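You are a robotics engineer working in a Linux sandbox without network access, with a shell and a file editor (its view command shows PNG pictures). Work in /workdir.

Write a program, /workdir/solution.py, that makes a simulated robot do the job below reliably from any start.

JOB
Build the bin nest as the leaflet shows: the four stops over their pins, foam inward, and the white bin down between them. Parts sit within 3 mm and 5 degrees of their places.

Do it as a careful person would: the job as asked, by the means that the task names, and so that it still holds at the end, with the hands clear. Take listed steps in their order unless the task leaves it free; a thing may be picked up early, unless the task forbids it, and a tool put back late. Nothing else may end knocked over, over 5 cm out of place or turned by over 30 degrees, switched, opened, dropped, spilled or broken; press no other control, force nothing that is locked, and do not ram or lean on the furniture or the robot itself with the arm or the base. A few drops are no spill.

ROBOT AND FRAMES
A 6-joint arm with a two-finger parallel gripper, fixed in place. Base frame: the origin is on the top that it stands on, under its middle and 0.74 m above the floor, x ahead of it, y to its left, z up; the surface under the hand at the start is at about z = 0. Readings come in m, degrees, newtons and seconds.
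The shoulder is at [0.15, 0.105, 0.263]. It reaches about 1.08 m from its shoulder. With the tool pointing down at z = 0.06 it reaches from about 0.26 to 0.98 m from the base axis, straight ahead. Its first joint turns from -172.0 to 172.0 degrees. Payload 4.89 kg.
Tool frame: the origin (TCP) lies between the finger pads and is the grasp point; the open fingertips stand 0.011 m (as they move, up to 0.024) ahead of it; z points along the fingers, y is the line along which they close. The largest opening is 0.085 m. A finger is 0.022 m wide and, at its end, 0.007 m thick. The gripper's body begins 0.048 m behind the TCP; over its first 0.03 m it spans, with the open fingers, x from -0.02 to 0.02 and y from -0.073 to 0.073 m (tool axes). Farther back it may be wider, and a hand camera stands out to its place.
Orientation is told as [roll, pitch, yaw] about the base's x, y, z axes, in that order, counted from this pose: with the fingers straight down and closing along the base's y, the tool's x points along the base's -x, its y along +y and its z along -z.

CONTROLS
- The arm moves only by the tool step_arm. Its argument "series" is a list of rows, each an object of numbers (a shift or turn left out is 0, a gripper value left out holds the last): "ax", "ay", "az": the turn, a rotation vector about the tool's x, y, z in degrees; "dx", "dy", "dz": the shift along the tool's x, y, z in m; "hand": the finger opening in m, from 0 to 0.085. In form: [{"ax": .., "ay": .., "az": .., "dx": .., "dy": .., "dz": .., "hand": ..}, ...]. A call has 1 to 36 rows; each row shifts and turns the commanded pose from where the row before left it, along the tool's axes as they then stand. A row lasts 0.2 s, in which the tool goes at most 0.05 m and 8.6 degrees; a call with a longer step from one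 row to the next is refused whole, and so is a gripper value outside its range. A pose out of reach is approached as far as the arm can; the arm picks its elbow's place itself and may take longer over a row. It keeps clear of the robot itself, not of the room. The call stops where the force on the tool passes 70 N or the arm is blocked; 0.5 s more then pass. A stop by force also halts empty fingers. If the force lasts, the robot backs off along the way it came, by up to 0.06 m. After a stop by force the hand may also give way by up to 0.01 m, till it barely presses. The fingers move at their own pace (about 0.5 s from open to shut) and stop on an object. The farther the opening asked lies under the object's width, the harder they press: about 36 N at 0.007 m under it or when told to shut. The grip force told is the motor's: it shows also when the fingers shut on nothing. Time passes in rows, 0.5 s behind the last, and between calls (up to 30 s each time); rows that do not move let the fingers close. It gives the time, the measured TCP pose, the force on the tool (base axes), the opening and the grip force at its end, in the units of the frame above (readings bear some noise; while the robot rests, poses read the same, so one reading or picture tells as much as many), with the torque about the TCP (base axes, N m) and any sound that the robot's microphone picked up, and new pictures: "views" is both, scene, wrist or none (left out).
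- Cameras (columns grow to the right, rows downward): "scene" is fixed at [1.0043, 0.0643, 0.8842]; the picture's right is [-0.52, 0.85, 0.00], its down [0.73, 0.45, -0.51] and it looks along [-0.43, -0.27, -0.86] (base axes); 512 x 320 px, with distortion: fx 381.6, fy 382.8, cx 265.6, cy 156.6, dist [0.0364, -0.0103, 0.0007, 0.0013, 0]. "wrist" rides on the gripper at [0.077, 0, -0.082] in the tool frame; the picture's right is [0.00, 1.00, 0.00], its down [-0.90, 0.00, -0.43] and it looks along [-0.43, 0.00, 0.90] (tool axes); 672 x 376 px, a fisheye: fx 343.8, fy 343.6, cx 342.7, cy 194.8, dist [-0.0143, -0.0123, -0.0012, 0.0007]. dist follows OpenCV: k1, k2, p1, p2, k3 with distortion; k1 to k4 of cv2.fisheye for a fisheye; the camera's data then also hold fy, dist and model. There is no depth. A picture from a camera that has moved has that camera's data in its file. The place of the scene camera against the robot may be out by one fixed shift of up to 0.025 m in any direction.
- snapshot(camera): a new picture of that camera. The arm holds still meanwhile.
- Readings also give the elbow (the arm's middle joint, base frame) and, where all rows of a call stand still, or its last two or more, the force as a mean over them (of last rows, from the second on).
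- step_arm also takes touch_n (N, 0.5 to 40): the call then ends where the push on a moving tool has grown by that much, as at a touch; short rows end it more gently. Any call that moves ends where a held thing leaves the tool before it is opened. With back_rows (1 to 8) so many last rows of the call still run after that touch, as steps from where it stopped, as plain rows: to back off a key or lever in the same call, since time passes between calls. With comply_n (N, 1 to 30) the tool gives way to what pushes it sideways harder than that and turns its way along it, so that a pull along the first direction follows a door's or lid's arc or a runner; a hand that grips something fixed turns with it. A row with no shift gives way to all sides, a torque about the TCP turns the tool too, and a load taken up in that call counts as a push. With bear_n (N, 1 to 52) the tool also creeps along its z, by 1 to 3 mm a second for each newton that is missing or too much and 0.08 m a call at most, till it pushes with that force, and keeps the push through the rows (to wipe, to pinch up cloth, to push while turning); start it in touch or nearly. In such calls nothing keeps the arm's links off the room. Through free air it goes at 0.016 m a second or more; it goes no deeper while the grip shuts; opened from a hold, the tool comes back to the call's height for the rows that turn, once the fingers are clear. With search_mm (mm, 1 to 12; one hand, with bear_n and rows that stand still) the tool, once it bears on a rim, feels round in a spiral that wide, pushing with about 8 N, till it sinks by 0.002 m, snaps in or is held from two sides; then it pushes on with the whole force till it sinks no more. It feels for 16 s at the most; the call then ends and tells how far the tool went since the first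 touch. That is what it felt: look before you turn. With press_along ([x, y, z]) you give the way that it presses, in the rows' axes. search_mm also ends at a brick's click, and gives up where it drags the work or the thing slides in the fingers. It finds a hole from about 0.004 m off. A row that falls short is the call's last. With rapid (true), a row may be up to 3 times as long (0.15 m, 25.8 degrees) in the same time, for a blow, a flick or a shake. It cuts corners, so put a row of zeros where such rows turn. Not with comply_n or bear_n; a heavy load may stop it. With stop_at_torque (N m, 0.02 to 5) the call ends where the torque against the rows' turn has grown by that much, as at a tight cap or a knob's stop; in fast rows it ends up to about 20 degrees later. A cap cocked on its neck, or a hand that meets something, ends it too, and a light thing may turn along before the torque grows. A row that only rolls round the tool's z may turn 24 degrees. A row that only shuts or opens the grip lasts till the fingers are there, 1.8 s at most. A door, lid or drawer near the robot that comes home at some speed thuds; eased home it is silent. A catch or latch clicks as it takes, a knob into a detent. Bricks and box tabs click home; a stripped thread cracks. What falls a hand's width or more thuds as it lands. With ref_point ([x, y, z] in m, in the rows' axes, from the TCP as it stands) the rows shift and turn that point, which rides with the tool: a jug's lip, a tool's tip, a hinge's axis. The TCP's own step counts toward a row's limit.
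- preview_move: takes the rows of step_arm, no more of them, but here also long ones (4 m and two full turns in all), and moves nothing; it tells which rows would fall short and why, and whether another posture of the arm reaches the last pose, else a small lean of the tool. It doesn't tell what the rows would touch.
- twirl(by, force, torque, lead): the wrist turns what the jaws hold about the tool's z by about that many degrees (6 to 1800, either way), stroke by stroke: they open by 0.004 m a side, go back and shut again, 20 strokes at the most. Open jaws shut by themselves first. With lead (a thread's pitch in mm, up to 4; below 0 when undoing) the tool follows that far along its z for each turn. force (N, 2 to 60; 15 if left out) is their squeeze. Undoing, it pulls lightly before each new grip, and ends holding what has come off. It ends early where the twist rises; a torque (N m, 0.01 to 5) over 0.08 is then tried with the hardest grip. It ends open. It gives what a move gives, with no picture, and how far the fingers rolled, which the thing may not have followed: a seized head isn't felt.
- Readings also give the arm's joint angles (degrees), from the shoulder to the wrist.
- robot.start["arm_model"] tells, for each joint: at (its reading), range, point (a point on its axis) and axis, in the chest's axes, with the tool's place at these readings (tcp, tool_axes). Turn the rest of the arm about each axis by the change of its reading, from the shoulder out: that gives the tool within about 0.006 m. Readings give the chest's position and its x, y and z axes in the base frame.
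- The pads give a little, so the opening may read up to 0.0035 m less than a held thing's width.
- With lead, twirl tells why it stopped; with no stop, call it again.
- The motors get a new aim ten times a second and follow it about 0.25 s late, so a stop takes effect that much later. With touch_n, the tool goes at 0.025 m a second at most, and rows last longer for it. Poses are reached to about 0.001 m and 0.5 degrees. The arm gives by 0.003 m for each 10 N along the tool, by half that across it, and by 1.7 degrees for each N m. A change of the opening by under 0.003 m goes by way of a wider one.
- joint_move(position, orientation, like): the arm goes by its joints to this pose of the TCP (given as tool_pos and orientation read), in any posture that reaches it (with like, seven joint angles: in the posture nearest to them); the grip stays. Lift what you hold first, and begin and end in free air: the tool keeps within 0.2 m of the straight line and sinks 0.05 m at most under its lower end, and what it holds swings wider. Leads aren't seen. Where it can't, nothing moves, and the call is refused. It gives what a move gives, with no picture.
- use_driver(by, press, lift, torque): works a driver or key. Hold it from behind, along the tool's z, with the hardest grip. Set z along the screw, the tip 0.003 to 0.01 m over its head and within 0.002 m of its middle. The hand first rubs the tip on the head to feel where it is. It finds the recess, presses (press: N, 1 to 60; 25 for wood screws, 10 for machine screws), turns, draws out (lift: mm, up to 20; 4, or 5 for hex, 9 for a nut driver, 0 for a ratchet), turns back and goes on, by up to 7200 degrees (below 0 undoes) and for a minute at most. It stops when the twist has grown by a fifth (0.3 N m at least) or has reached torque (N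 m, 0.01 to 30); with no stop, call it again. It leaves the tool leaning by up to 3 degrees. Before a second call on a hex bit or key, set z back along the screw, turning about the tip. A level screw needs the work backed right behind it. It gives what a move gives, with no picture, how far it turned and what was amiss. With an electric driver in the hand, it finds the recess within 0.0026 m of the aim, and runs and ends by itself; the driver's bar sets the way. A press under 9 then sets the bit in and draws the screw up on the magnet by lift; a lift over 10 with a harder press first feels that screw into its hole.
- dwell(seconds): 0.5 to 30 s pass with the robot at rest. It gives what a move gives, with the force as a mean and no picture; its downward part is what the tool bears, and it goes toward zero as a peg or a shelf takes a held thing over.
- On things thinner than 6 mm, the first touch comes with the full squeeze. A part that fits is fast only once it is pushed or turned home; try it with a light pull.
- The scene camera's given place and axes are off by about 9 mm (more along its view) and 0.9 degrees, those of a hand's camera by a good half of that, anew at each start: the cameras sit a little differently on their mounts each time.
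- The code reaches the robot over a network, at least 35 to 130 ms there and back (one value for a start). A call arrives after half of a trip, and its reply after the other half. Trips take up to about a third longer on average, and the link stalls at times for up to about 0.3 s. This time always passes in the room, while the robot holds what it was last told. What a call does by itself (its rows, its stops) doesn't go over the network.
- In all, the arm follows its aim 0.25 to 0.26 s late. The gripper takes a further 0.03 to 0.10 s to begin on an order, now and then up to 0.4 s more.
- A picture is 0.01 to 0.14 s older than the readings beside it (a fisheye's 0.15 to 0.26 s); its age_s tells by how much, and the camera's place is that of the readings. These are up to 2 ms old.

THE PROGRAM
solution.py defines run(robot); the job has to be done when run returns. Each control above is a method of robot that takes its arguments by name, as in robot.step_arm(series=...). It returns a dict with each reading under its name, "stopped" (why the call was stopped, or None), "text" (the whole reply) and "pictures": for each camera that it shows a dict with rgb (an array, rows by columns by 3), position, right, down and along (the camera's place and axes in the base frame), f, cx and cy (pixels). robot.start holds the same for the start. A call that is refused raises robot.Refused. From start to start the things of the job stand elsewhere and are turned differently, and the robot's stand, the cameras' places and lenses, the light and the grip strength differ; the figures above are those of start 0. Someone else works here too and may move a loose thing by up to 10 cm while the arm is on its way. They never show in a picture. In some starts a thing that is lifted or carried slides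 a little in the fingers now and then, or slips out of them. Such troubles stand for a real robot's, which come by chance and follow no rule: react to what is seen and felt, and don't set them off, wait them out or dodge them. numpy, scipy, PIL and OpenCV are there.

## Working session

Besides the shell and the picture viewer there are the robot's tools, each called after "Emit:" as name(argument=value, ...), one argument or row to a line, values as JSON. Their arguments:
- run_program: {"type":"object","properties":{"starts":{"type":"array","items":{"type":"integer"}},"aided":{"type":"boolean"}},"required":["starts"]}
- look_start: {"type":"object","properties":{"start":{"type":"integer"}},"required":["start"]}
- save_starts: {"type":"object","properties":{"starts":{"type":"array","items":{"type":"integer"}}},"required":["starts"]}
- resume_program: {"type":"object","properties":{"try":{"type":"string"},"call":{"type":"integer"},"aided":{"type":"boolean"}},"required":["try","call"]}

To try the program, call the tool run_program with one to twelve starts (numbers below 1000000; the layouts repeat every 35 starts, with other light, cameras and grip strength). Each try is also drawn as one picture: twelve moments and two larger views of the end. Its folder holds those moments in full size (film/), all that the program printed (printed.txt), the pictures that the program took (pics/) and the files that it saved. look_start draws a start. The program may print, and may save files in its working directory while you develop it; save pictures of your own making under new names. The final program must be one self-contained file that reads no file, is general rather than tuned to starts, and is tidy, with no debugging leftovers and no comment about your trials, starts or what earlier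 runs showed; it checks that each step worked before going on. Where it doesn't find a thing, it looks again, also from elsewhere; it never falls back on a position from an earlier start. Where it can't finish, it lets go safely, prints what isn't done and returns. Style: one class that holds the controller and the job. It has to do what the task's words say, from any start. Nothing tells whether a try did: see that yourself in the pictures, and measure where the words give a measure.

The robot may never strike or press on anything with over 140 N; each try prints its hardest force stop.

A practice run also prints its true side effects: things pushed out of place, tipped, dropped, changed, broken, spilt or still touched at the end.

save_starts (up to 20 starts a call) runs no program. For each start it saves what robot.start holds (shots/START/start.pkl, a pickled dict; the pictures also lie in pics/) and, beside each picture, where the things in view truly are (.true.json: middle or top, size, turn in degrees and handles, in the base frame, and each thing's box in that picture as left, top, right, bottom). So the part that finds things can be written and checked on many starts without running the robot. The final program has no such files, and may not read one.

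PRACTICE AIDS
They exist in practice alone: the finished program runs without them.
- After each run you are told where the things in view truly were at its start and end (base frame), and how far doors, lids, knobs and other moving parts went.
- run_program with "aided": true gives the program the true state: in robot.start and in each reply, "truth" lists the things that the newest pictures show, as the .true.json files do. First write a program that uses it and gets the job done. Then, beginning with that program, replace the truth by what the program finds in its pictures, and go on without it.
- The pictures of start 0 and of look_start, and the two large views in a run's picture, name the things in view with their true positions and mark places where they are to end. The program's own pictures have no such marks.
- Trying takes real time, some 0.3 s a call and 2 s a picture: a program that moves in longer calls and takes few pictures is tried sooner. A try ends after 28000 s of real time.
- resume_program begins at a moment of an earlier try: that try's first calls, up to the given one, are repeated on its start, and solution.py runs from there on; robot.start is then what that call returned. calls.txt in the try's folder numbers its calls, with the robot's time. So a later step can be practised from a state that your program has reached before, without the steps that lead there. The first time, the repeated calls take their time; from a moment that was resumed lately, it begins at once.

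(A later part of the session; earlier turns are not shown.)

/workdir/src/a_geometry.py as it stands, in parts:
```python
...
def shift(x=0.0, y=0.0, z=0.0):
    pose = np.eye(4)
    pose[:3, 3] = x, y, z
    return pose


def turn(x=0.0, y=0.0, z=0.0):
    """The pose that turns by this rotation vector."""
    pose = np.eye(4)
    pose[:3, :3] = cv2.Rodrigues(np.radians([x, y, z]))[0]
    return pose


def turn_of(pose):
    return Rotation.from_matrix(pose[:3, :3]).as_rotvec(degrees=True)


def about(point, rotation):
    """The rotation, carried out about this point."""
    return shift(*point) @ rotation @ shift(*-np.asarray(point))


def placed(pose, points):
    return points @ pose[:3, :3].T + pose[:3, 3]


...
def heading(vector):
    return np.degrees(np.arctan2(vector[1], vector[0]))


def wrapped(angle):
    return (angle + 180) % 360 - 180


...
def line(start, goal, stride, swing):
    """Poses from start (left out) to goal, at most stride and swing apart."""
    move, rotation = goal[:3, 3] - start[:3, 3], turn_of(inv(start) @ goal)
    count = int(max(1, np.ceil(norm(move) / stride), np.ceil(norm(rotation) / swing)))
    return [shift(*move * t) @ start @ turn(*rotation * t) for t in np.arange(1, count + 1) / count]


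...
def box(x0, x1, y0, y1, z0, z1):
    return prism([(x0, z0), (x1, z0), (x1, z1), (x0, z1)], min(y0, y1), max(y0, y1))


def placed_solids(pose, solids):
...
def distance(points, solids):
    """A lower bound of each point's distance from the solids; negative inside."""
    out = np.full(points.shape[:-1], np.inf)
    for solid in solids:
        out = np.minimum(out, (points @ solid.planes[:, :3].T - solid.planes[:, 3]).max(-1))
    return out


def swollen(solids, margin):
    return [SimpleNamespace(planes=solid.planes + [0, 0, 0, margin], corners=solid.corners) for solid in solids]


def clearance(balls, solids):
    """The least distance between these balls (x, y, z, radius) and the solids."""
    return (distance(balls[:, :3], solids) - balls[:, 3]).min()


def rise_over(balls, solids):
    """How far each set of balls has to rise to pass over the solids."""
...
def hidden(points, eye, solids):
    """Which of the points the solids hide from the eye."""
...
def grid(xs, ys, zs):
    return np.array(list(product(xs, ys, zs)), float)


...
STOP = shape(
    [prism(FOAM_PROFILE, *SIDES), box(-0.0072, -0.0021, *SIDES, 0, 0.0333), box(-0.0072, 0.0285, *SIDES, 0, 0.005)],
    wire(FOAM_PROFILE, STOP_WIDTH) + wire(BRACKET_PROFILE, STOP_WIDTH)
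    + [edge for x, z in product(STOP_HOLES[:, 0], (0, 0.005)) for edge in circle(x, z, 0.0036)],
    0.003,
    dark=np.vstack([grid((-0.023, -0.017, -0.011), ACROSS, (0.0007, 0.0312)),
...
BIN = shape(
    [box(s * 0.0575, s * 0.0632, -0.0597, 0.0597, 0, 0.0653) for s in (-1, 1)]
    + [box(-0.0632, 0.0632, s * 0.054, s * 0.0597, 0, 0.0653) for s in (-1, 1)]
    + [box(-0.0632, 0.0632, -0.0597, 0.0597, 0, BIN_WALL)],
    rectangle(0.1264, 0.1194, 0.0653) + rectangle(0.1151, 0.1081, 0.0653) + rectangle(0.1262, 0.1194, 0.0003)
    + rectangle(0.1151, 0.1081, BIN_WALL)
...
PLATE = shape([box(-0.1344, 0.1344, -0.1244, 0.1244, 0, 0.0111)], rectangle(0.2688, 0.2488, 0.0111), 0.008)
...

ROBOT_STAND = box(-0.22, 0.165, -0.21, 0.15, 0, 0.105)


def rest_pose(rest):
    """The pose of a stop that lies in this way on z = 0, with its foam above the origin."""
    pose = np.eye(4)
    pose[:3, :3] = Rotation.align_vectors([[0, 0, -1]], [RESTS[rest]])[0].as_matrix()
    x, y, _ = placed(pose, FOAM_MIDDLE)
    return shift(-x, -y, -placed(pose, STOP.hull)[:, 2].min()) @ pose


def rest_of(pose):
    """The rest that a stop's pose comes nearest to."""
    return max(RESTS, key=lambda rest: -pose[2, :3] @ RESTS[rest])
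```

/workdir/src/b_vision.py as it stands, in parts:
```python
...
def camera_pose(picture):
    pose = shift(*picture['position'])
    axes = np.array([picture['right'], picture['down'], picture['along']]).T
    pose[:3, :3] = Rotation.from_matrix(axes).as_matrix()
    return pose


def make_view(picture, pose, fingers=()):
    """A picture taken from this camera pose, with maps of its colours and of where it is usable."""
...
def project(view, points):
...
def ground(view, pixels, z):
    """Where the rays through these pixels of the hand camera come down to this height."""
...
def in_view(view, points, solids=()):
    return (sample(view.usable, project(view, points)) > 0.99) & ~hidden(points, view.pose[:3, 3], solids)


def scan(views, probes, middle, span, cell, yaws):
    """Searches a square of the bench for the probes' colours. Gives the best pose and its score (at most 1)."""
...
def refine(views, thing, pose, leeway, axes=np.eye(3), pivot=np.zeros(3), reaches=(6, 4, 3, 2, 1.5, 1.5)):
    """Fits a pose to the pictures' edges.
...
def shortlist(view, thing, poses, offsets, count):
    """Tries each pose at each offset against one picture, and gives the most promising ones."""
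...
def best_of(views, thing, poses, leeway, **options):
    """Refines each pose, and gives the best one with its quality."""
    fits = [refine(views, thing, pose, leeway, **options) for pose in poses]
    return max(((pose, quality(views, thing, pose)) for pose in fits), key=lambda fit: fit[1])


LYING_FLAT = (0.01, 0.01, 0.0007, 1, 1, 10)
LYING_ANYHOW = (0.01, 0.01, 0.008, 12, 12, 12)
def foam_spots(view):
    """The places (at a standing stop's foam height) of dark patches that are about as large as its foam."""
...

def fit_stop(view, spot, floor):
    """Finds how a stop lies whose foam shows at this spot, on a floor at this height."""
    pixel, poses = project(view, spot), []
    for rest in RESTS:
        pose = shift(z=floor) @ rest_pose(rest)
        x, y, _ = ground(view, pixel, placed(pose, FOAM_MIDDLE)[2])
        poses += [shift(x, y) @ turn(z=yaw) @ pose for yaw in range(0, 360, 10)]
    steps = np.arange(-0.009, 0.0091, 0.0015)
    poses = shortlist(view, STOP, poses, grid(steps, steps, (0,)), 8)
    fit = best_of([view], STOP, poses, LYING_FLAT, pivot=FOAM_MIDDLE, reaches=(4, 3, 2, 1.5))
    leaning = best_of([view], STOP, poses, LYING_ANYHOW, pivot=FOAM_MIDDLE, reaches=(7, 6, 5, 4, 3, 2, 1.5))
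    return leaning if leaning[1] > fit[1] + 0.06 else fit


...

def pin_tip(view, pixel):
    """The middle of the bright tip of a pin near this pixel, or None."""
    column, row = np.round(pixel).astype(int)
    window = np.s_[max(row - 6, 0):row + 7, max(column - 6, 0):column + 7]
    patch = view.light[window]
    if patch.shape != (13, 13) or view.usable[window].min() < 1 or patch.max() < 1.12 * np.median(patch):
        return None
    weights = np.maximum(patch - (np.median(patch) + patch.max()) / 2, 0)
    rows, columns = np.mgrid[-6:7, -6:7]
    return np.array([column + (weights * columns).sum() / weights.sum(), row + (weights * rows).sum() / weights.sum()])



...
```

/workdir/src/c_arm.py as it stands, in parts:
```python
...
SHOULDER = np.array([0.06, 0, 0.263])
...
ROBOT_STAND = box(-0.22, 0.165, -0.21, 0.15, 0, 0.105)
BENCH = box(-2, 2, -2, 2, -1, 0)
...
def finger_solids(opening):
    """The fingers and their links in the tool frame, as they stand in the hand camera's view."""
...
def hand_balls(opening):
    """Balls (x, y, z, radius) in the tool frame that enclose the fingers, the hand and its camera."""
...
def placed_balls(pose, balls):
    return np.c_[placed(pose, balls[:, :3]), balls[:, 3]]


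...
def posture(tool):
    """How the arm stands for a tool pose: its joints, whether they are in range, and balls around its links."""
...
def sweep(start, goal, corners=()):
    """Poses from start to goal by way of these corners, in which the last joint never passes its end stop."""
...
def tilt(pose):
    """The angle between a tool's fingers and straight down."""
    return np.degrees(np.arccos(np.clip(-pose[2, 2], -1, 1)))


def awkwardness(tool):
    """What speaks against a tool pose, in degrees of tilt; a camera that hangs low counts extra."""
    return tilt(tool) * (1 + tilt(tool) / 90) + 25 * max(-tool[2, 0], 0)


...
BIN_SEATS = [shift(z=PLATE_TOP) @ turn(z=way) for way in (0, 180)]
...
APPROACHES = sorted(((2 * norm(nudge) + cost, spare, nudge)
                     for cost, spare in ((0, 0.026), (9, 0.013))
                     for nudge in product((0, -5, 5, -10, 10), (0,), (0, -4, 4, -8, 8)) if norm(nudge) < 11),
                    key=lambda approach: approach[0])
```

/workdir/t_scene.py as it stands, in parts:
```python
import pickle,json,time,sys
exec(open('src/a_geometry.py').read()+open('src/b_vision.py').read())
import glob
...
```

```bash
cd /workdir; python3 - <<'E'
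b=open('src/b_vision.py').read()
old=b[b.index('def fit_stop('):b.index('def pin_tip(')]
new='''def fit_lying(view, thing, poses):
    """Refines poses of a thing that most likely lies flat, but may lean on something."""
    flat = best_of([view], thing, poses, LYING_FLAT, pivot=thing.middle)
    leaning = best_of([view], thing, poses, LYING_ANYHOW, pivot=thing.middle, reaches=(7, 6, 5, 4, 3, 2, 1.5))
    return leaning if leaning[1] > flat[1] + 0.06 else flat


def fit_stop(view, spot, floor):
    """Finds how a stop lies whose foam shows at this spot, on a floor at this height."""
    pixel, poses = project(view, spot), []
    for rest in RESTS:
        pose = shift(z=floor) @ rest_pose(rest)
        x, y, _ = ground(view, pixel, placed(pose, FOAM_MIDDLE)[2])
        poses += [shift(x, y) @ turn(z=yaw) @ pose for yaw in range(0, 360, 10)]
    steps = np.arange(-0.009, 0.0091, 0.0015)
    return fit_lying(view, STOP, shortlist(view, STOP, poses, grid(steps, steps, (0,)), 8))


def fit_rectangular(views, thing, pose, leeway=LYING_FLAT):
    """Fits a nearly square thing from a coarse pose whose long side may be either one."""
    return best_of(views, thing, [pose, pose @ turn(z=90)], leeway, reaches=(12, 9, 6, 4, 3, 2, 1.5))


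def fit_bin(view, pose):
    """Finds how the bin lies near this pose."""
    steps = np.arange(-0.021, 0.0211, 0.0015)
    poses = [pose @ turn(z=way + twist) for way in (0, 90) for twist in np.arange(-9, 9.1, 1.5)]
    return fit_lying(view, BIN, shortlist(view, BIN, poses, grid(steps, steps, (0,)), 5))


def fit_held(view, thing, tool, in_hand):
    """Finds a thing's pose in the hand: it may have slid along the pads or turned between them."""
    steps = np.arange(-0.012, 0.0121, 0.001)
    pinch = np.array([0, 0, 0.01])
    poses = [tool @ about(pinch, turn(y=pitch)) @ in_hand for pitch in np.arange(-30, 30.1, 2)]
    poses = shortlist(view, thing, poses, grid(steps, (0,), steps) @ tool[:3, :3].T, 4) + [tool @ in_hand]
    pose, score = best_of([view], thing, poses, (0.003, 0.0005, 0.003, 1, 4, 1), axes=tool[:3, :3],
                          pivot=placed(inv(in_hand), pinch))
    return inv(tool) @ pose, score


'''
b=b.replace(old,new)
open('src/b_vision.py','w').write(b)
E
cat > src/d_job.py <<'E'


# ---------------------------------------------------------------- the job

STANDOFF = 0.07  # how far back from a grip the hand takes its last look
CLOSE = 0.3  # the farthest that the camera may be from a thing for an exact fit


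class BinNestBuilder:
    """Drives the arm and keeps a model of the bench. A step that doesn't work raises RuntimeError."""

    def __init__(self, robot):
        self.robot = robot
        self.tool = self.opening = None
        self.read(robot.start)
        camera = camera_pose(robot.start['pictures']['wrist'])
        self.mount = shift(*(camera[:3, 3] - self.tool[:3, 3]) @ camera[:3, :3])
        self.plate = self.leaflet = None
        self.things = []
        self.held = self.in_hand = None
        self.last_seen = None
        self.dice = np.random.default_rng(0)

    # ------------------------------------------------------------ moving

    def read(self, reply):
        self.tool = shift(*reply['tool_pos'])
        self.tool[:3, :3] = Rotation.from_euler('xyz', reply['orientation'], degrees=True).as_matrix()
        self.tool = self.tool @ FINGERS_DOWN
        self.opening = reply['opening']

    def step(self, rows, **options):
        """Runs rows on the arm, and checks that what was held is still there."""
        try:
            reply = self.robot.step_arm(series=rows, **options)
        except self.robot.Refused as refusal:
            raise RuntimeError(f'a move was refused: {refusal}') from refusal
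        self.read(reply)
        if self.held:
            thing = self.held
            thing.pose = self.tool @ self.in_hand
            if self.opening < 0.4 * thing.width or 'left the tool' in (reply['stopped'] or ''):
                self.held = None
                self.forget(thing)
                raise RuntimeError(f'the {thing.kind.name} slipped out of the fingers')
        return reply

    def follow(self, poses, opening=None, touch=None):
        """Moves through the poses, then sets the opening. With touch (N): goes gently, and tells if it touched."""
        stride = 0.004 if touch else 0.022 if self.held else 0.034
        path = [pose for a, b in zip([self.tool] + poses, poses) for pose in line(a, b, stride, 7)]
        for part in np.array_split(np.array(path), -(-len(path) // 30)):
            changes = [inv(a) @ b for a, b in zip([self.tool, *part], part)]
            rows = [dict(zip(('dx', 'dy', 'dz', 'ax', 'ay', 'az'), np.r_[change[:3, 3], turn_of(change)].tolist()))
                    for change in changes]
            stopped = self.step(rows, **({'touch_n': touch} if touch else {}))['stopped']
            if stopped and touch:
                return True
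            off, angle = gap(self.tool, part[-1])
            if stopped or off > 0.015 or angle > 4:
                raise RuntimeError(f'the arm fell short: {stopped or "it did not follow"}')
        if opening is not None and abs(opening - self.opening) > 0.003:
            self.step([{'hand': opening}])
        return False

    def settle(self, goal, tolerance, point=np.zeros(3)):
        """Corrects the arm's own error until this point of the tool stands over its place at the goal."""
        for _ in range(10):
            miss = placed(self.tool, point) - placed(goal, point)
            if norm(miss[:2]) < tolerance and abs(miss[2]) < 0.0012 and gap(self.tool, goal)[1] < 0.7:
                return
            self.follow([goal])

    def travel(self, goal, opening=None):
        """Goes to the goal clear of everything. What is held stays low and goes round things where it can."""
        balls, solids, detours = hand_balls(self.opening), self.obstacles(0.015, self.held), [()]
        if self.held:
            hull = placed(self.in_hand, self.held.kind.hull)
            balls = np.vstack([balls, np.c_[hull, np.zeros(len(hull))]])
            height = (self.tool[2, 3] + goal[2, 3]) / 2
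            detours += placed(self.plate, grid((-0.15, 0, 0.15), (-0.14, 0, 0.14), (height,)))[:, None].tolist()
        else:
            solids += swollen([BENCH], BIN_HEIGHT + 0.02)
        routes = []
        for corners in detours:
            poses, length = sweep(self.tool, goal, corners)
            rise = rise_over(np.array([np.vstack([placed_balls(pose, balls), posture(pose).balls])
                                       for pose in poses]), solids)
            rise = np.max([rise, np.r_[rise[1:], 0], np.r_[0, rise[:-1]]], axis=0)
            rise = np.minimum(np.maximum.accumulate(rise), np.maximum.accumulate(rise[::-1])[::-1])
            poses = [shift(z=up) @ pose for up, pose in zip(rise, poses)]
            if all(posture(pose).in_range for pose in poses[1:]):
                routes.append((length + 6 * rise.max(), poses))
        if not routes:
            raise RuntimeError('there is no clear way to go')
        self.follow(min(routes, key=lambda route: route[0])[1] + [goal], opening)

    # ------------------------------------------------------------ the model of the bench

    def count(self, kind, seated=False):
        return sum(thing.kind is kind and thing.seated >= seated for thing in self.things)

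    def forget(self, thing):
        self.things = [other for other in self.things if other is not thing]
        self.last_seen = placed(thing.pose, thing.kind.middle)

    def seats(self, kind):
        return [self.plate @ seat for seat in (SEATS if kind is STOP else BIN_SEATS)]

    def floor(self, point):
        """The height of the bench or the plate under this point."""
        return PLATE_TOP if distance(placed(inv(self.plate), point * [1, 1, 0]), PLATE.solids) <= 0 else 0.0

    def solids_of(self, things, without=None):
        return [solid for thing in things if thing is not without
                for solid in placed_solids(thing.pose, thing.kind.solids)]

    def furniture(self):
        """What the arm always keeps well away from: its own stand, the leaflet and the room behind that."""
        behind = placed(inv(self.plate), self.leaflet[:3, 3])
        way = 90 * round(heading(behind) / 90)
        back = placed(turn(z=-way), behind)[0] + 0.11
        return ([ROBOT_STAND] + placed_solids(self.leaflet, LEAFLET.solids)
                + placed_solids(self.plate @ turn(z=way), [box(back, back + 1, -2, 2, 0, 2)]))

    def obstacles(self, margin, without=None):
        fixed = [BENCH] + placed_solids(self.plate, PLATE.solids + PIN_SOLIDS)
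        return (swollen(self.furniture(), 0.012) + swollen(fixed, margin)
                + swollen(self.solids_of(self.things, without), margin + 0.002))

    def is_free(self, tool, opening, solids, backs=(0, STANDOFF / 2, STANDOFF)):
        """Whether the arm reaches this pose and those behind it with ease, and touches nothing there."""
        balls = hand_balls(opening)
        for back in backs:
            pose = tool @ shift(z=-back)
            arm = posture(pose)
            if not arm.in_range or arm.bend < 22 or abs(arm.roll) > 172.5:
                return False
            if clearance(np.vstack([placed_balls(pose, balls), arm.balls]), solids) < 0:
                return False
        return True

    # ------------------------------------------------------------ seeing

    def picture(self):
        picture = self.step([{'dx': 0.0}] * 3, views='wrist')['pictures']['wrist']
        hand = camera_pose(picture)
        hand[:3, 3] = self.tool[:3, 3]
        view = make_view(picture, hand @ self.mount, placed_solids(self.tool, finger_solids(self.opening)))
        view.hand = hand
        return view

    def hover_over(self, point, height, roll=None, lean=0):
        """Takes the hand camera to where it looks at this point, if it can with the last joint near this roll."""
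        roll = posture(self.tool).roll if roll is None else roll
        solids, options = self.obstacles(0.02), []
        for yaw, pitch in product(range(0, 360, 15), (lean, 20, -20, -40)):
            pose = shift(*point) @ turn(z=yaw) @ FINGERS_DOWN @ turn(y=pitch) @ shift(0.33 * height - 0.05, 0, -height)
            options.append((abs(posture(pose).roll - roll) + 8 * abs(pitch - lean), pose))
        for _, pose in sorted(options, key=lambda option: option[0]):
            if self.is_free(pose, 0.085, solids, backs=(0,)):
                return self.travel(pose, max(self.opening, 0.055))
        raise RuntimeError('the camera cannot get there')

    def look(self):
        view = self.picture()
        self.update(view)
        return view

    def update(self, view):
        """Checks the things that a view should show, and adds those that are new in it."""
        eye, furniture = view.pose[:3, 3], self.furniture()[:-1]
        for thing in [thing for thing in self.things if not thing.seated]:
            points = placed(thing.pose, thing.kind.hull)
            nearer = norm(points.mean(0) - eye) < max(thing.reach, CLOSE)
            if nearer and in_view(view, points, furniture + self.solids_of(self.things, thing)).mean() > 0.7:
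                pose, score = fit_lying(view, thing.kind, [thing.pose])
                self.forget(thing)
                if score > 0.55:
                    self.add(thing.kind, pose, score, view)
        if not self.count(BIN):
            pose, score = scan([view], BIN_PROBES, eye, 0.4, 0.004, range(0, 90, 4))
            if score > 0.45:
                self.add(BIN, *fit_bin(view, shift(z=self.floor(pose[:3, 3])) @ pose), view)
        for spot in foam_spots(view):
            if norm(spot - eye) < 0.5 and not hidden(spot[None], eye, swollen(furniture, 0.005))[0]:
                known = [ground(view, project(view, placed(thing.pose, FOAM_MIDDLE)), spot[2])
                         for thing in self.things if thing.kind is STOP]
                if all(norm(spot - place) > 0.024 for place in known):
                    self.add(STOP, *fit_stop(view, spot, self.floor(spot)), view)

    def add(self, kind, pose, score, view):
        """Takes a fit into the model if the view bears it out and its place isn't taken."""
        middle = placed(pose, kind.middle)
        if score < 0.42 or distance(middle, self.solids_of(self.things)) < 0.006:
            return
        reach = norm(middle - view.pose[:3, 3])
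        gaps = [gap(pose, seat) for seat in self.seats(kind)]
        seated = reach < CLOSE and any(off < 0.0028 and angle < 4 for off, angle in gaps)
        self.things.append(SimpleNamespace(kind=kind, pose=pose, view=view, reach=reach, seated=seated, width=None))

    def look_again(self, thing):
        """Gives the thing as a new picture shows it."""
        view, middle = self.look(), placed(thing.pose, thing.kind.middle)
        for other in self.things:
            same = other.kind is thing.kind and norm(placed(other.pose, other.kind.middle) - middle) < 0.025
            if same and other.view is view:
                return other
        self.forget(thing)
        raise RuntimeError(f'the {thing.kind.name} is not where it was')

    def find_fixtures(self):
        """Finds the plate and the leaflet roughly, in the scene camera."""
        picture = self.robot.start['pictures']['scene']
        self.follow([shift(z=max(0.33 - self.tool[2, 3], 0)) @ self.tool])
        for attempt in range(4):
            view = make_view(picture, camera_pose(picture))
            self.plate, plate_score = scan([view], PLATE_PROBES, (0.2, 0), 0.9, 0.008, range(0, 180, 5))
            self.leaflet, leaflet_score = scan([view], LEAFLET_PROBES, self.plate[:2, 3], 0.55, 0.008, range(0, 360, 4))
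            if plate_score > 0.7 and leaflet_score > 0.4:
                return
            outward = (self.tool[:3, 3] - SHOULDER) * [1, 1, 0]
            aside = outward * (0.3 / norm(outward) - 1) + [0, 0, 0.04]
            self.follow([shift(*aside) @ self.tool])
            picture = self.step([{'dx': 0.0}] * 3, views='scene')['pictures']['scene']
        raise RuntimeError('the plate and the leaflet are not to be seen')

    def measure_fixtures(self):
        """Measures the plate by its pins from four sides, which also tells how the hand camera sits."""
        over = self.plate[:3, 3] + 0.06 * self.tool[:3, 0] - self.tool[:3, 3]
        self.follow([shift(*over[:2]) @ self.tool])
        views = [self.picture()]
        rough, score = scan(views, PLATE_PROBES, self.plate[:2, 3], 0.14, 0.004, range(0, 180, 3))
        if score < 0.6:
            raise RuntimeError('the hand camera does not find the plate')
        self.leaflet = shift(*(rough - self.plate)[:3, 3]) @ self.leaflet
        self.plate = fit_rectangular(views, PLATE, rough)[0]

        side = np.sign(posture(self.tool).roll) or 1
        for roll, lean in ((135, 0), (45, 18), (-45, 0), (-135, 18)):
            self.hover_over(placed(self.plate, np.array([0, 0, PLATE_TOP])), 0.17, side * roll, lean)
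            views.append(self.picture())
        sightings = [sighting for sighting in (sight_pins(view, self.plate) for view in views) if sighting]
        mount, plate, explained = calibrate(sightings, self.mount, self.plate) if sightings else (None, None, 0)
        if explained < 18:
            raise RuntimeError('the pins are not clearly seen')
        self.mount, self.plate = mount, plate
        for view in views:
            view.pose = view.hand @ self.mount
        self.leaflet = fit_leaflet(views, self.leaflet)
        for view in views[1:]:
            self.update(view)

    def search(self):
        """Looks over the bench, each time from other sides, until the four stops and the bin are known."""
        places = list(placed(self.plate, grid((-0.28, 0, 0.28), (-0.17, 0, 0.17), (0,))))
        places.sort(key=lambda place: norm(place - self.last_seen))
        for place in [self.last_seen * [1, 1, 0]] + places:
            if self.count(STOP) >= 4 and self.count(BIN):
                return
            try:
                self.hover_over(place, 0.17, posture(self.tool).roll + self.dice.uniform(-70, 70))
            except RuntimeError:
                continue
            self.look()

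    # ------------------------------------------------------------ handling

    def targets(self, thing):
        """Where a thing may go next, as (cost, pose, entry depth): its seat, or a spot on the way to standing."""
        kind, rest = thing.kind, rest_of(thing.pose)
        loose = self.solids_of([other for other in self.things if kind is STOP or not other.seated], thing)
        targets = [(0, seat, kind.entry) for seat in self.seats(kind) if rest == 'upright']
        if kind is STOP:
            spots = [(0, 0), *product((-0.088, 0.088), (-0.08, 0.08))]
            rests = ((100, NEXT_REST.get(rest, rest)), (400, rest))
            for (x, y), (cost, way) in product(spots, rests):
                pose = shift(z=PLATE_TOP) @ rest_pose(way)
                targets += [(cost, self.plate @ shift(x, y) @ turn(z=yaw) @ pose, 0) for yaw in range(0, 360, 20)]
        return [(cost + 20 * gap(pose, thing.pose)[0], pose, entry) for cost, pose, entry in targets
                if distance(placed(pose, kind.hull), loose).min() > 0.003]

    def plan(self, thing):
        """Chooses a grip and a target such that the hand fits at both ends."""
        solids = self.obstacles(0.002, thing)
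        with_thing = solids + swollen(self.solids_of([thing]), 0.001)
        targets, roll, best = self.targets(thing), posture(self.tool).roll, None
        least = min([cost for cost, _, _ in targets], default=0)
        options = [(grip.cost + awkwardness(thing.pose @ grip.pose), grip) for grip in thing.kind.grips
                   if tilt(thing.pose @ grip.pose) < 70]
        for grip_cost, grip in sorted(options, key=lambda option: option[0]):
            if best and grip_cost + least > best.cost:
                break
            for approach_cost, spare, nudge in APPROACHES:
                tool = thing.pose @ grip.pose @ about((0, 0, grip.back), turn(*nudge))
                if self.is_free(tool, grip.width + spare, with_thing) and self.is_free(tool, grip.width, solids, (0,)):
                    break
            else:
                continue
            grasp_roll = posture(tool).roll
            ends = [(cost + awkwardness(pose @ grip.pose) + 0.03 * abs(posture(pose @ grip.pose).roll - grasp_roll),
                     pose, entry) for cost, pose, entry in targets if tilt(pose @ grip.pose) < 70]
            for end_cost, pose, entry in sorted(ends, key=lambda end: end[0]):
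                cost = grip_cost + approach_cost + 0.03 * abs(grasp_roll - roll) + end_cost
                if best and cost > best.cost:
                    break
                if self.is_free(pose @ grip.pose, grip.width + 0.01, solids):
                    best = SimpleNamespace(cost=cost, grip=grip, tool=tool, opening=grip.width + spare,
                                           target=pose, entry=entry)
        if not best:
            raise RuntimeError(f'the hand finds no way to take the {thing.kind.name}')
        return best

    def approach(self, thing):
        """Brings the hand before the thing, till a new picture leaves the plan as it is. Gives both."""
        plan = self.plan(thing)
        for _ in range(4):
            self.travel(plan.tool @ shift(z=-STANDOFF), plan.opening)
            thing = self.look_again(thing)
            plan = self.plan(thing)
            off, angle = gap(self.tool, plan.tool @ shift(z=-STANDOFF))
            if off < 0.015 and angle < 12:
                return thing, plan
        raise RuntimeError(f'the pictures of the {thing.kind.name} disagree')

    def grasp(self, thing, plan):
        self.follow([plan.tool @ shift(z=-0.045)], plan.opening)
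        self.settle(plan.tool @ shift(z=-0.045), 0.001)
        if self.follow([plan.tool], touch=6):
            thing.reach = np.inf
            raise RuntimeError(f'the fingers met something on their way to the {thing.kind.name}')
        self.settle(plan.tool, 0.001)
        self.step([{'hand': 0.0}])
        if abs(self.opening - plan.grip.width) > 0.004:
            thing.reach = np.inf
            self.step([{'hand': plan.opening}])
            raise RuntimeError(f'the fingers did not close on the {thing.kind.name}')
        self.held, self.in_hand, thing.width = thing, inv(plan.grip.pose), plan.grip.width
        self.follow([shift(z=0.018) @ self.tool])

    def measure_held(self):
        """Brings the held thing's pose in the hand up to date."""
        in_hand, score = fit_held(self.picture(), self.held.kind, self.tool, self.in_hand)
        if score > 0.35:
            self.in_hand = in_hand

    def set_down(self, target, entry):
        """Carries the held thing to the target and lowers it until it is felt to be all the way down."""
        self.measure_held()
        self.travel(shift(z=entry + 0.015) @ target @ inv(self.in_hand))
        for attempt in range(5):
            self.measure_held()
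            goal = shift(*self.dice.uniform(-1, 1, 2) * 0.0003 * attempt) @ target @ inv(self.in_hand)
            above = shift(z=entry + 0.003) @ goal
            if not self.is_free(above, self.opening, self.obstacles(0, self.held), backs=(0,)):
                break
            self.follow([shift(z=0.008) @ above])
            self.settle(above, 0.0004 if entry else 0.002, placed(self.in_hand, self.held.kind.key))
            self.follow([shift(z=-0.004) @ goal], touch=10 if entry else 4)
            if (self.held.pose - target)[2, 3] < 0.005:
                return
            self.follow([shift(z=0.012) @ above])
        raise RuntimeError(f'the {self.held.kind.name} does not go down into its place')

    def release(self):
        thing, self.held = self.held, None
        thing.reach = np.inf
        self.step([{'hand': min(thing.width + 0.012, 0.085)}])
        self.follow([self.tool @ shift(z=-STANDOFF)], 0.055)

    def recover(self):
        """After a setback: puts down gently whatever is still held, and takes the hand up."""
        try:
            if self.held:
                self.follow([shift(z=-self.held.pose[2, 3] - 0.03) @ self.tool], touch=4)
                self.release()
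            self.follow([self.tool @ shift(z=-0.04)])
        except RuntimeError as setback:
            print(f'Setback: {setback}.')

    # ------------------------------------------------------------ the steps of the leaflet

    def install_one(self, kind):
        """Takes a loose thing of this kind one step on, and looks at how it came to rest."""
        loose = [thing for thing in self.things if thing.kind is kind and not thing.seated]
        if not loose:
            raise RuntimeError(f'no loose {kind.name} is to be seen')
        thing = min(loose, key=lambda thing: gap(thing.pose, self.tool)[0] + self.dice.uniform(0, 0.3))
        if thing.reach > CLOSE:
            self.hover_over(placed(thing.pose, kind.middle), 0.12)
            thing = self.look_again(thing)
        if not thing.seated:
            thing, plan = self.approach(thing)
        if not thing.seated:
            self.grasp(thing, plan)
            self.set_down(plan.target, plan.entry)
            self.release()
            self.look_again(thing)

    def inspect(self):
        """Looks over the finished nest. What doesn't show in its seat counts as loose again."""
        self.hover_over(placed(self.plate, np.array([0, 0, BIN_HEIGHT])), 0.11, lean=18)
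        self.things = [thing for thing in self.things if thing.seated]
        for thing in self.things:
            thing.seated, thing.reach = False, np.inf
        self.look()

    def undone(self):
        stops = 4 - self.count(STOP, seated=True)
        return [f'{stops} of the stops not on their pins'] * (stops > 0) + ['the bin not in the nest'] * (
            not self.count(BIN, seated=True))

    def build(self):
        measured = inspected = False
        for _ in range(40):
            try:
                if not measured:
                    self.find_fixtures()
                    self.measure_fixtures()
                    measured, self.last_seen = True, self.plate[:3, 3]
                elif self.undone():
                    self.search()
                    self.install_one(STOP if self.count(STOP, seated=True) < 4 else BIN)
                elif not inspected:
                    self.inspect()
                    inspected = True
                else:
                    self.follow([shift(z=max(0.2 - self.tool[2, 3], 0)) @ self.tool])
                    print('The bin nest is built.')
                    return
            except RuntimeError as setback:
                print(f'Setback: {setback}.')
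                self.recover()
        print(f'Not done: {" and ".join(self.undone()) or "the last check"}.')


def run(robot):
    BinNestBuilder(robot).build()
E
cat >> src/b_vision.py <<'E'


def sight_pins(view, plate):
    """The pins whose tips a view shows, as (view, tips on the plate, pixels), or None."""
    pose = refine([view], PLATE, plate, (0.01, 0.01, 0.005, 1, 1, 3), reaches=(12, 9, 6, 4, 3, 2, 1.5))
    pixels = [pin_tip(view, pixel) for pixel in project(view, placed(pose, PIN_TIPS))]
    shown = [pixel is not None for pixel in pixels]
    return (view, PIN_TIPS[shown], np.array([pixel for pixel in pixels if pixel is not None])) if any(shown) else None


def fit_leaflet(views, pose):
    """Fits the leaflet to views of the hand camera, from a coarse pose."""
    yaw = heading(pose[:3, 0])
    pose = scan(views, LEAFLET_PROBES, pose[:2, 3], 0.05, 0.004, np.arange(yaw - 8, yaw + 8.1, 1))[0]
    return refine(views, LEAFLET, pose, LYING_FLAT, reaches=(12, 9, 6, 4, 3, 2))
E
sed -i "s/^STOP.name, STOP.middle, STOP.entry = .*/STOP.name, STOP.middle, STOP.key, STOP.entry = 'stop', FOAM_MIDDLE, STOP_HOLES.mean(0), PIN_TOP - PLATE_TOP/; s/^BIN.name, BIN.middle, BIN.entry = .*/BIN.name, BIN.middle, BIN.key, BIN.entry = 'bin', np.array([0, 0, BIN_HEIGHT \/ 2]), np.zeros(3), 0.034/" src/c_arm.py
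cat > src/z_dev.py <<'E'


# ================= development logging only
import pickle, time, traceback, functools
LOG = []
def _p(T):
    return '(%.4f %.4f %.4f yaw %.1f tilt %.1f)' % (*T[:3, 3], heading(T[:3, 0]), np.degrees(np.arccos(min(1, abs(T[2, 2])))))
def _true(self, kind, pose):
    c = placed(pose, np.array([0, 0, 0.017 if kind is STOP else 0.033]))
    ts = [t for t in (getattr(self, 'truth', None) or []) if kind.name in t['name']]
    if not ts: return ''
    t = min(ts, key=lambda t: norm(c - t['centre']))
    e = (c - t['centre']) * 1000
    sym = 360 if kind is STOP else 180
    return 'ERR %.1f %.1f %.1f yaw %.1f (true tilt %s)' % (*e, (heading(pose[:3, 0]) - t['yaw'] + sym / 2) % sym - sym / 2, t.get('tilt'))
def _wrap(name, after=None, before=None):
    f = getattr(BinNestBuilder, name)
    def g(self, *a, **k):
        if before: before(self, *a, **k)
        t = time.process_time(); r = f(self, *a, **k); self.dt = time.process_time() - t
        if after: after(self, r, *a, **k)
        return r
    setattr(BinNestBuilder, name, g)
def _read(self, r, reply):
    self.reply = reply; self.calls = getattr(self, 'calls', -1) + 1
    if reply.get('pictures'): self.truth = reply.get('truth')
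    if reply.get('stopped') and 'as much as was asked' not in reply['stopped']: print('   STOPPED', self.calls, reply['stopped'], reply['contact_force'])
def _pic(self, view):
    view.n = len(LOG)
    LOG.append(dict(call=self.calls, pic=self.reply['pictures']['wrist'], tool=self.tool, opening=self.opening, truth=self.truth, hand=view.hand, mount=self.mount,
                    plate=self.plate, leaflet=self.leaflet, held=self.held and self.held.kind.name, in_hand=self.in_hand,
                    things=[(t.kind.name, t.pose, t.seated, t.reach) for t in self.things]))
    print(' pic %d call %d t=%.0f tool %s' % (view.n, self.calls, self.reply['time_s'], _p(self.tool)))
def _add(self, r, kind, pose, score, view):
    ok = self.things and self.things[-1].pose is pose
    keep, self.truth = self.truth, LOG[view.n]['truth']
    print('    %s %s pic %d q%.2f d%.2f %s %s %s %s' % ('add' if ok else 'rej', kind.name, view.n, score, norm(pose[:3, 3] - view.pose[:3, 3]), rest_of(pose), _p(pose), 'SEATED' if ok and self.things[-1].seated else '', _true(self, kind, pose)))
    self.truth = keep
_wrap('read', _read); _wrap('picture', _pic); _wrap('add', _add)
_wrap('plan', lambda self, p, thing: print('  plan cost %.0f grip %.0f w%.4f back %.4f open %.3f tool %s roll %.0f -> %s entry %.3f [%.1fs]' % (p.cost, p.grip.cost, p.grip.width, p.grip.back, p.opening, _p(p.tool), posture(p.tool).roll, _p(p.target), p.entry, self.dt)))
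_wrap('measure_fixtures', lambda self, r: print('FIX plate', _p(self.plate), 'leaflet', _p(self.leaflet), 'mount', (self.mount[:3, 3] * 1000).round(2), turn_of(self.mount).round(2)))
_wrap('grasp', lambda self, r, *a: print('  grasped call %d opening %.4f' % (self.calls, self.opening)))
_wrap('release', lambda self, r: print('  released call %d' % self.calls))
def _settle(self, r, goal, tol, point=np.zeros(3)):
    if tol < 0.001: print('  settle %d calls miss %s ang %.2f' % (self.calls - self.c0, ((placed(self.tool, point) - placed(goal, point)) * 1000).round(2), gap(self.tool, goal)[1]))
_wrap('settle', _settle, lambda self, *a: setattr(self, 'c0', self.calls))
def _follow(self, r, poses, opening=None, touch=None):
    if touch and (r or self.held): print('  TOUCH' if r else '  NOTOUCH', 'call', self.calls, 'off', ((self.tool - poses[-1])[:3, 3] * 1000).round(1), self.reply['contact_force'])
_wrap('follow', _follow)
_fit_held, _calibrate = fit_held, calibrate
def fit_held(view, thing, tool, in_hand):
    new, score = _fit_held(view, thing, tool, in_hand)
    print('    held q%.2f moved %s turn %s %s' % (score, ((placed(new, thing.key) - placed(in_hand, thing.key)) * 1000).round(2), turn_of(new @ inv(in_hand)).round(1), _true(CUR[0], thing, tool @ new)))
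    return new, score
def calibrate(sightings, mount, plate):
    m, p, n = _calibrate(sightings, mount, plate)
    e = np.concatenate([norm(project(v, placed(p, t)) - px, axis=1) for v, t, px in sightings])
    print('CAL tips', [len(s[1]) for s in sightings], 'ok', n, 'median %.2f' % np.median(e))
    return m, p, n
CUR = []
def run(robot):
    b = BinNestBuilder(robot); CUR[:] = [b]; LOG.clear(); t = time.process_time()
    try:
        globals().get('prelude', lambda b: None)(b)
        b.build()
    except Exception:
        print(traceback.format_exc())
    print('END calls %d pics %d t=%.0f cpu %.0f' % (b.calls, len(LOG), b.reply['time_s'], time.process_time() - t))
    for l in LOG: l['pic'] = {k: v for k, v in l['pic'].items() if k != 'rgb'}
    pickle.dump(LOG, open('log.pkl', 'wb'))
E
cat > mk.sh <<'E'
#!/bin/bash
# mk.sh final | dev [extra file]
cd /workdir
cat src/[a-d]_*.py > solution.py
[ "$1" = dev ] && cat src/z_dev.py $2 >> solution.py
python3 -c "import solution"
E
chmod +x mk.sh; ./mk.sh dev; wc -l solution.py
```

```text
1252 solution.py
```

Emit:
run_program(
  starts=[0],
  aided=true,
)

```text
start 0: the program ran to its end; ended at 26 s after 11 calls; force stops 0; side effects: none; picture: runs/008_start0/film.png
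truly, at the start (base frame, m): padded stop middle [0.714, -0.107, 0.017], turned -150.0 degrees; padded stop middle [0.869, -0.235, 0.017], turned -101.0 degrees; padded stop middle [0.758, -0.251, 0.017], turned 44.0 degrees; padded stop middle [0.342, -0.147, 0.017], turned 64.0 degrees; empty parts bin middle [0.241, -0.38, 0.033], turned -149.0 degrees; nest plate middle [0.55, -0.29, 0.012], turned 180.0 degrees; leaflet middle [0.594, -0.626, 0.133], turned 178.0 degrees
truly, at the end (base frame, m): padded stop middle [0.714, -0.107, 0.017], turned -150.0 degrees; padded stop middle [0.869, -0.235, 0.017], turned -101.0 degrees; padded stop middle [0.758, -0.251, 0.017], turned 44.0 degrees; padded stop middle [0.342, -0.147, 0.017], turned 64.0 degrees; empty parts bin middle [0.241, -0.38, 0.033], turned -149.0 degrees; nest plate middle [0.55, -0.29, 0.012], turned 180.0 degrees; leaflet middle [0.594, -0.626, 0.133], turned 178.0 degrees
 pic 0 call 3 t=4 tool (0.4613 -0.3111 0.3304 yaw 180.0 tilt 0.0)
 pic 1 call 5 t=10 tool (0.5541 -0.2961 0.1815 yaw -89.9 tilt 0.3)
 pic 2 call 7 t=15 tool (0.6009 -0.2782 0.1761 yaw -165.1 tilt 17.6)
 pic 3 call 9 t=21 tool (0.5556 -0.2850 0.1829 yaw 89.9 tilt 0.2)
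 pic 4 call 11 t=26 tool (0.5079 -0.2911 0.1743 yaw -0.1 tilt 18.2)
CAL tips [8, 8, 8, 8, 8] ok 38 median 0.20
    add stop pic 1 q0.70 d0.36 upright (0.7625 -0.2473 -0.0047 yaw 43.8 tilt 2.3)  ERR 3.9 3.3 -4.7 yaw -0.2 (true tilt 1)
    add stop pic 1 q0.66 d0.43 upright (0.8679 -0.2352 0.0002 yaw -101.6 tilt 0.9)  ERR -1.2 0.1 0.2 yaw -0.6 (true tilt 1)
    add stop pic 1 q0.70 d0.41 upright (0.3425 -0.1477 -0.0001 yaw 62.0 tilt 0.3)  ERR 0.5 -0.8 -0.1 yaw -2.0 (true tilt 1)
    rej stop pic 2 q0.35 d0.33 top (0.6794 -0.1148 0.0339 yaw 128.0 tilt 6.6)  ERR -35.8 -6.2 0.0 yaw -82.0 (true tilt 1)
    add stop pic 3 q0.76 d0.34 upright (0.7619 -0.2505 -0.0045 yaw 45.4 tilt 2.1)  ERR 3.4 0.1 -4.6 yaw 1.4 (true tilt 1)
    add stop pic 3 q0.70 d0.41 upright (0.8693 -0.2349 0.0002 yaw -103.1 tilt 1.3)  ERR 0.1 0.4 0.2 yaw -2.1 (true tilt 1)
    add stop pic 3 q0.66 d0.35 upright (0.3432 -0.1472 0.0001 yaw 61.4 tilt 1.1)  ERR 1.2 -0.5 0.1 yaw -2.6 (true tilt 1)
    add bin pic 3 q0.65 d0.45 upright (0.2414 -0.3799 -0.0000 yaw 30.8 tilt 0.6)  ERR 0.8 0.2 -0.0 yaw -0.2 (true tilt 0)
    rej stop pic 4 q0.39 d0.32 top (0.3965 -0.4265 0.0340 yaw -67.4 tilt 6.8)  ERR 55.2 -281.4 0.1 yaw -131.4 (true tilt 1)
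FIX plate (0.5501 -0.2898 -0.0001 yaw 0.1 tilt 0.3) leaflet (0.5948 -0.6262 -0.0000 yaw 178.3 tilt 0.1) mount [   2.54  -36.94 -107.44] [ 0.24 -0.13 -0.39]
Traceback (most recent call last):
  File "solution.py", line 1247, in run
    b.build()
    ~~~~~~~^^
  File "solution.py", line 1165, in build
    elif self.undone():
         ~~~~~~~~~~~^^
  File "solution.py", line 1154, in undone
    return [f'{stops} of the stops not on their pins'] * (stops > 0) + ['the bin not in the nest'] * (
           ~~~~~~~~~~~~~~~~~~~~~~~~~~~~~~~~~~~~~~~~~~~~^~~~~~~~~~~~~
TypeError: can't multiply sequence by non-int of type 'numpy.bool'

END calls 11 pics 5 t=26 cpu 9
```

```bash
cd /workdir; wc -l src/*; python3 - <<'E'
d=open('src/d_job.py').read()
d=d.replace("self.plate = fit_rectangular(views, PLATE, rough)[0]","self.plate = levelled(fit_rectangular(views, PLATE, rough)[0])")
d=d.replace("""        stops = 4 - self.count(STOP, seated=True)
        return [f'{stops} of the stops not on their pins'] * (stops > 0) + ['the bin not in the nest'] * (
            not self.count(BIN, seated=True))
""","""        stops = self.count(STOP, seated=True)
        parts = [f'only {stops} of the four stops are on their pins'] if stops < 4 else []
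        return parts + ([] if self.count(BIN, seated=True) else ['the bin is not in the nest'])
""")
open('src/d_job.py','w').write(d)
a=open('src/a_geometry.py').read()
a=a.replace('''def wrapped(angle):
    return (angle + 180) % 360 - 180
''','''def levelled(pose):
    """The pose, standing straight on the bench."""
    return shift(*pose[:2, 3]) @ turn(z=heading(pose[:3, 0]))
''')
a=a.replace('''ROBOT_STAND = box(-0.22, 0.165, -0.21, 0.15, 0, 0.105)


''','''
''')
open('src/a_geometry.py','w').write(a)
E
./mk.sh dev
```

```text
  265 src/a_geometry.py
  352 src/b_vision.py
  127 src/c_arm.py
  438 src/d_job.py
   70 src/z_dev.py
 1252 total
```

Emit:
run_program(
  starts=[0],
  aided=true,
)

```text
start 0: the program ran to its end; ended at 196 s after 81 calls; force stops 0; side effects: none; picture: runs/009_start0/film.png
truly, at the start (base frame, m): padded stop middle [0.714, -0.107, 0.017], turned -150.0 degrees; padded stop middle [0.869, -0.235, 0.017], turned -101.0 degrees; padded stop middle [0.758, -0.251, 0.017], turned 44.0 degrees; padded stop middle [0.342, -0.147, 0.017], turned 64.0 degrees; empty parts bin middle [0.241, -0.38, 0.033], turned -149.0 degrees; nest plate middle [0.55, -0.29, 0.012], turned 180.0 degrees; leaflet middle [0.594, -0.626, 0.133], turned 178.0 degrees
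truly, at the end (base frame, m): padded stop middle [0.433, -0.271, 0.029], turned 170.0 degrees; padded stop middle [0.678, -0.423, 0.017], turned -120.0 degrees; padded stop middle [0.617, -0.291, 0.029], turned -7.0 degrees; padded stop middle [0.301, -0.234, 0.017], turned 67.0 degrees; empty parts bin middle [0.241, -0.38, 0.033], turned -149.0 degrees; nest plate middle [0.525, -0.281, 0.012], turned 174.0 degrees; leaflet middle [0.594, -0.626, 0.133], turned 178.0 degrees
.4s]
 pic 21 call 70 t=175 tool (0.8718 -0.2208 0.0997 yaw -101.7 tilt 1.7)
    add stop pic 21 q0.70 d0.19 upright (0.8691 -0.2360 0.0004 yaw -100.7 tilt 2.2)  ERR 0.2 -0.4 0.4 yaw 0.3 (true tilt 1)
  plan cost 10 grip 0 w0.0284 back 0.0115 open 0.054 tool (0.8711 -0.2252 0.0270 yaw -100.7 tilt 2.2) roll -103 -> (0.5505 -0.3798 0.0120 yaw -89.7 tilt 0.0) entry 0.012 [0.2s]
  grasped call 75 opening 0.0292
 pic 22 call 76 t=184 tool (0.8710 -0.2254 0.0450 yaw -100.9 tilt 2.2)
    held q0.71 moved [-0.14 -0.05  0.62] turn [ 0.2 -0.4 -0.3] ERR -0.1 0.4 -0.1 yaw 0.4 (true tilt 1)
   STOPPED 77 stopped in row 23: the held thing left the tool; the commanded pose is now the measured one [0.1, -0.1, 0.4]
Setback: the stop slipped out of the fingers.
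 pic 23 call 81 t=196 tool (0.6142 -0.3937 0.1695 yaw -150.1 tilt 0.4)
    add stop pic 23 q0.75 d0.31 upright (0.4323 -0.2719 0.0123 yaw 171.8 tilt 1.3)  ERR -0.3 -1.0 0.3 yaw 1.8 (true tilt 1)
    add stop pic 23 q0.72 d0.29 upright (0.6171 -0.2907 0.0122 yaw -7.3 tilt 1.1)  ERR -0.2 0.3 0.2 yaw -0.3 (true tilt 1)
    add stop pic 23 q0.67 d0.28 upright (0.6781 -0.4227 0.0002 yaw -120.5 tilt 1.0)  ERR 0.1 0.6 0.2 yaw -0.5 (true tilt 1)
Traceback (most recent call last):
  File "solution.py", line 1246, in run
    b.build()
    ~~~~~~~^^
  File "solution.py", line 1165, in build
    self.search()
    ~~~~~~~~~~~^^
  File "solution.py", line 1008, in search
    self.look()
    ~~~~~~~~~^^
  File "solution.py", line 910, in look
    self.update(view)
    ~~~~~~~~~~~^^^^^^
  File "solution.py", line 933, in update
    self.add(STOP, *fit_stop(view, spot, self.floor(spot)), view)
                    ~~~~~~~~^^^^^^^^^^^^^^^^^^^^^^^^^^^^^^
  File "solution.py", line 543, in fit_stop
    return fit_lying(view, STOP, shortlist(view, STOP, poses, grid(steps, steps, (0,)), 8))
                                 ~~~~~~~~~^^^^^^^^^^^^^^^^^^^^^^^^^^^^^^^^^^^^^^^^^^^^^^^^
  File "solution.py", line 497, in shortlist
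    scores = edges.sum(0) / (len(ways) + 20) * colour_scores(view, thing, pose, offsets)
                                               ~~~~~~~~~~~~~^^^^^^^^^^^^^^^^^^^^^^^^^^^^
  File "solution.py", line 454, in colour_scores
    usable = sample(view.usable, pixels)
  File "solution.py", line 341, in sample
    flat = pixels.reshape(-1, pixels.shape[-2], 2).astype(np.float32)
           ~~~~~~~~~~~~~~^^^^^^^^^^^^^^^^^^^^^^^^^
ValueError: cannot reshape array of size 0 into shape (0,2)

END calls 81 pics 24 t=196 cpu 50
```

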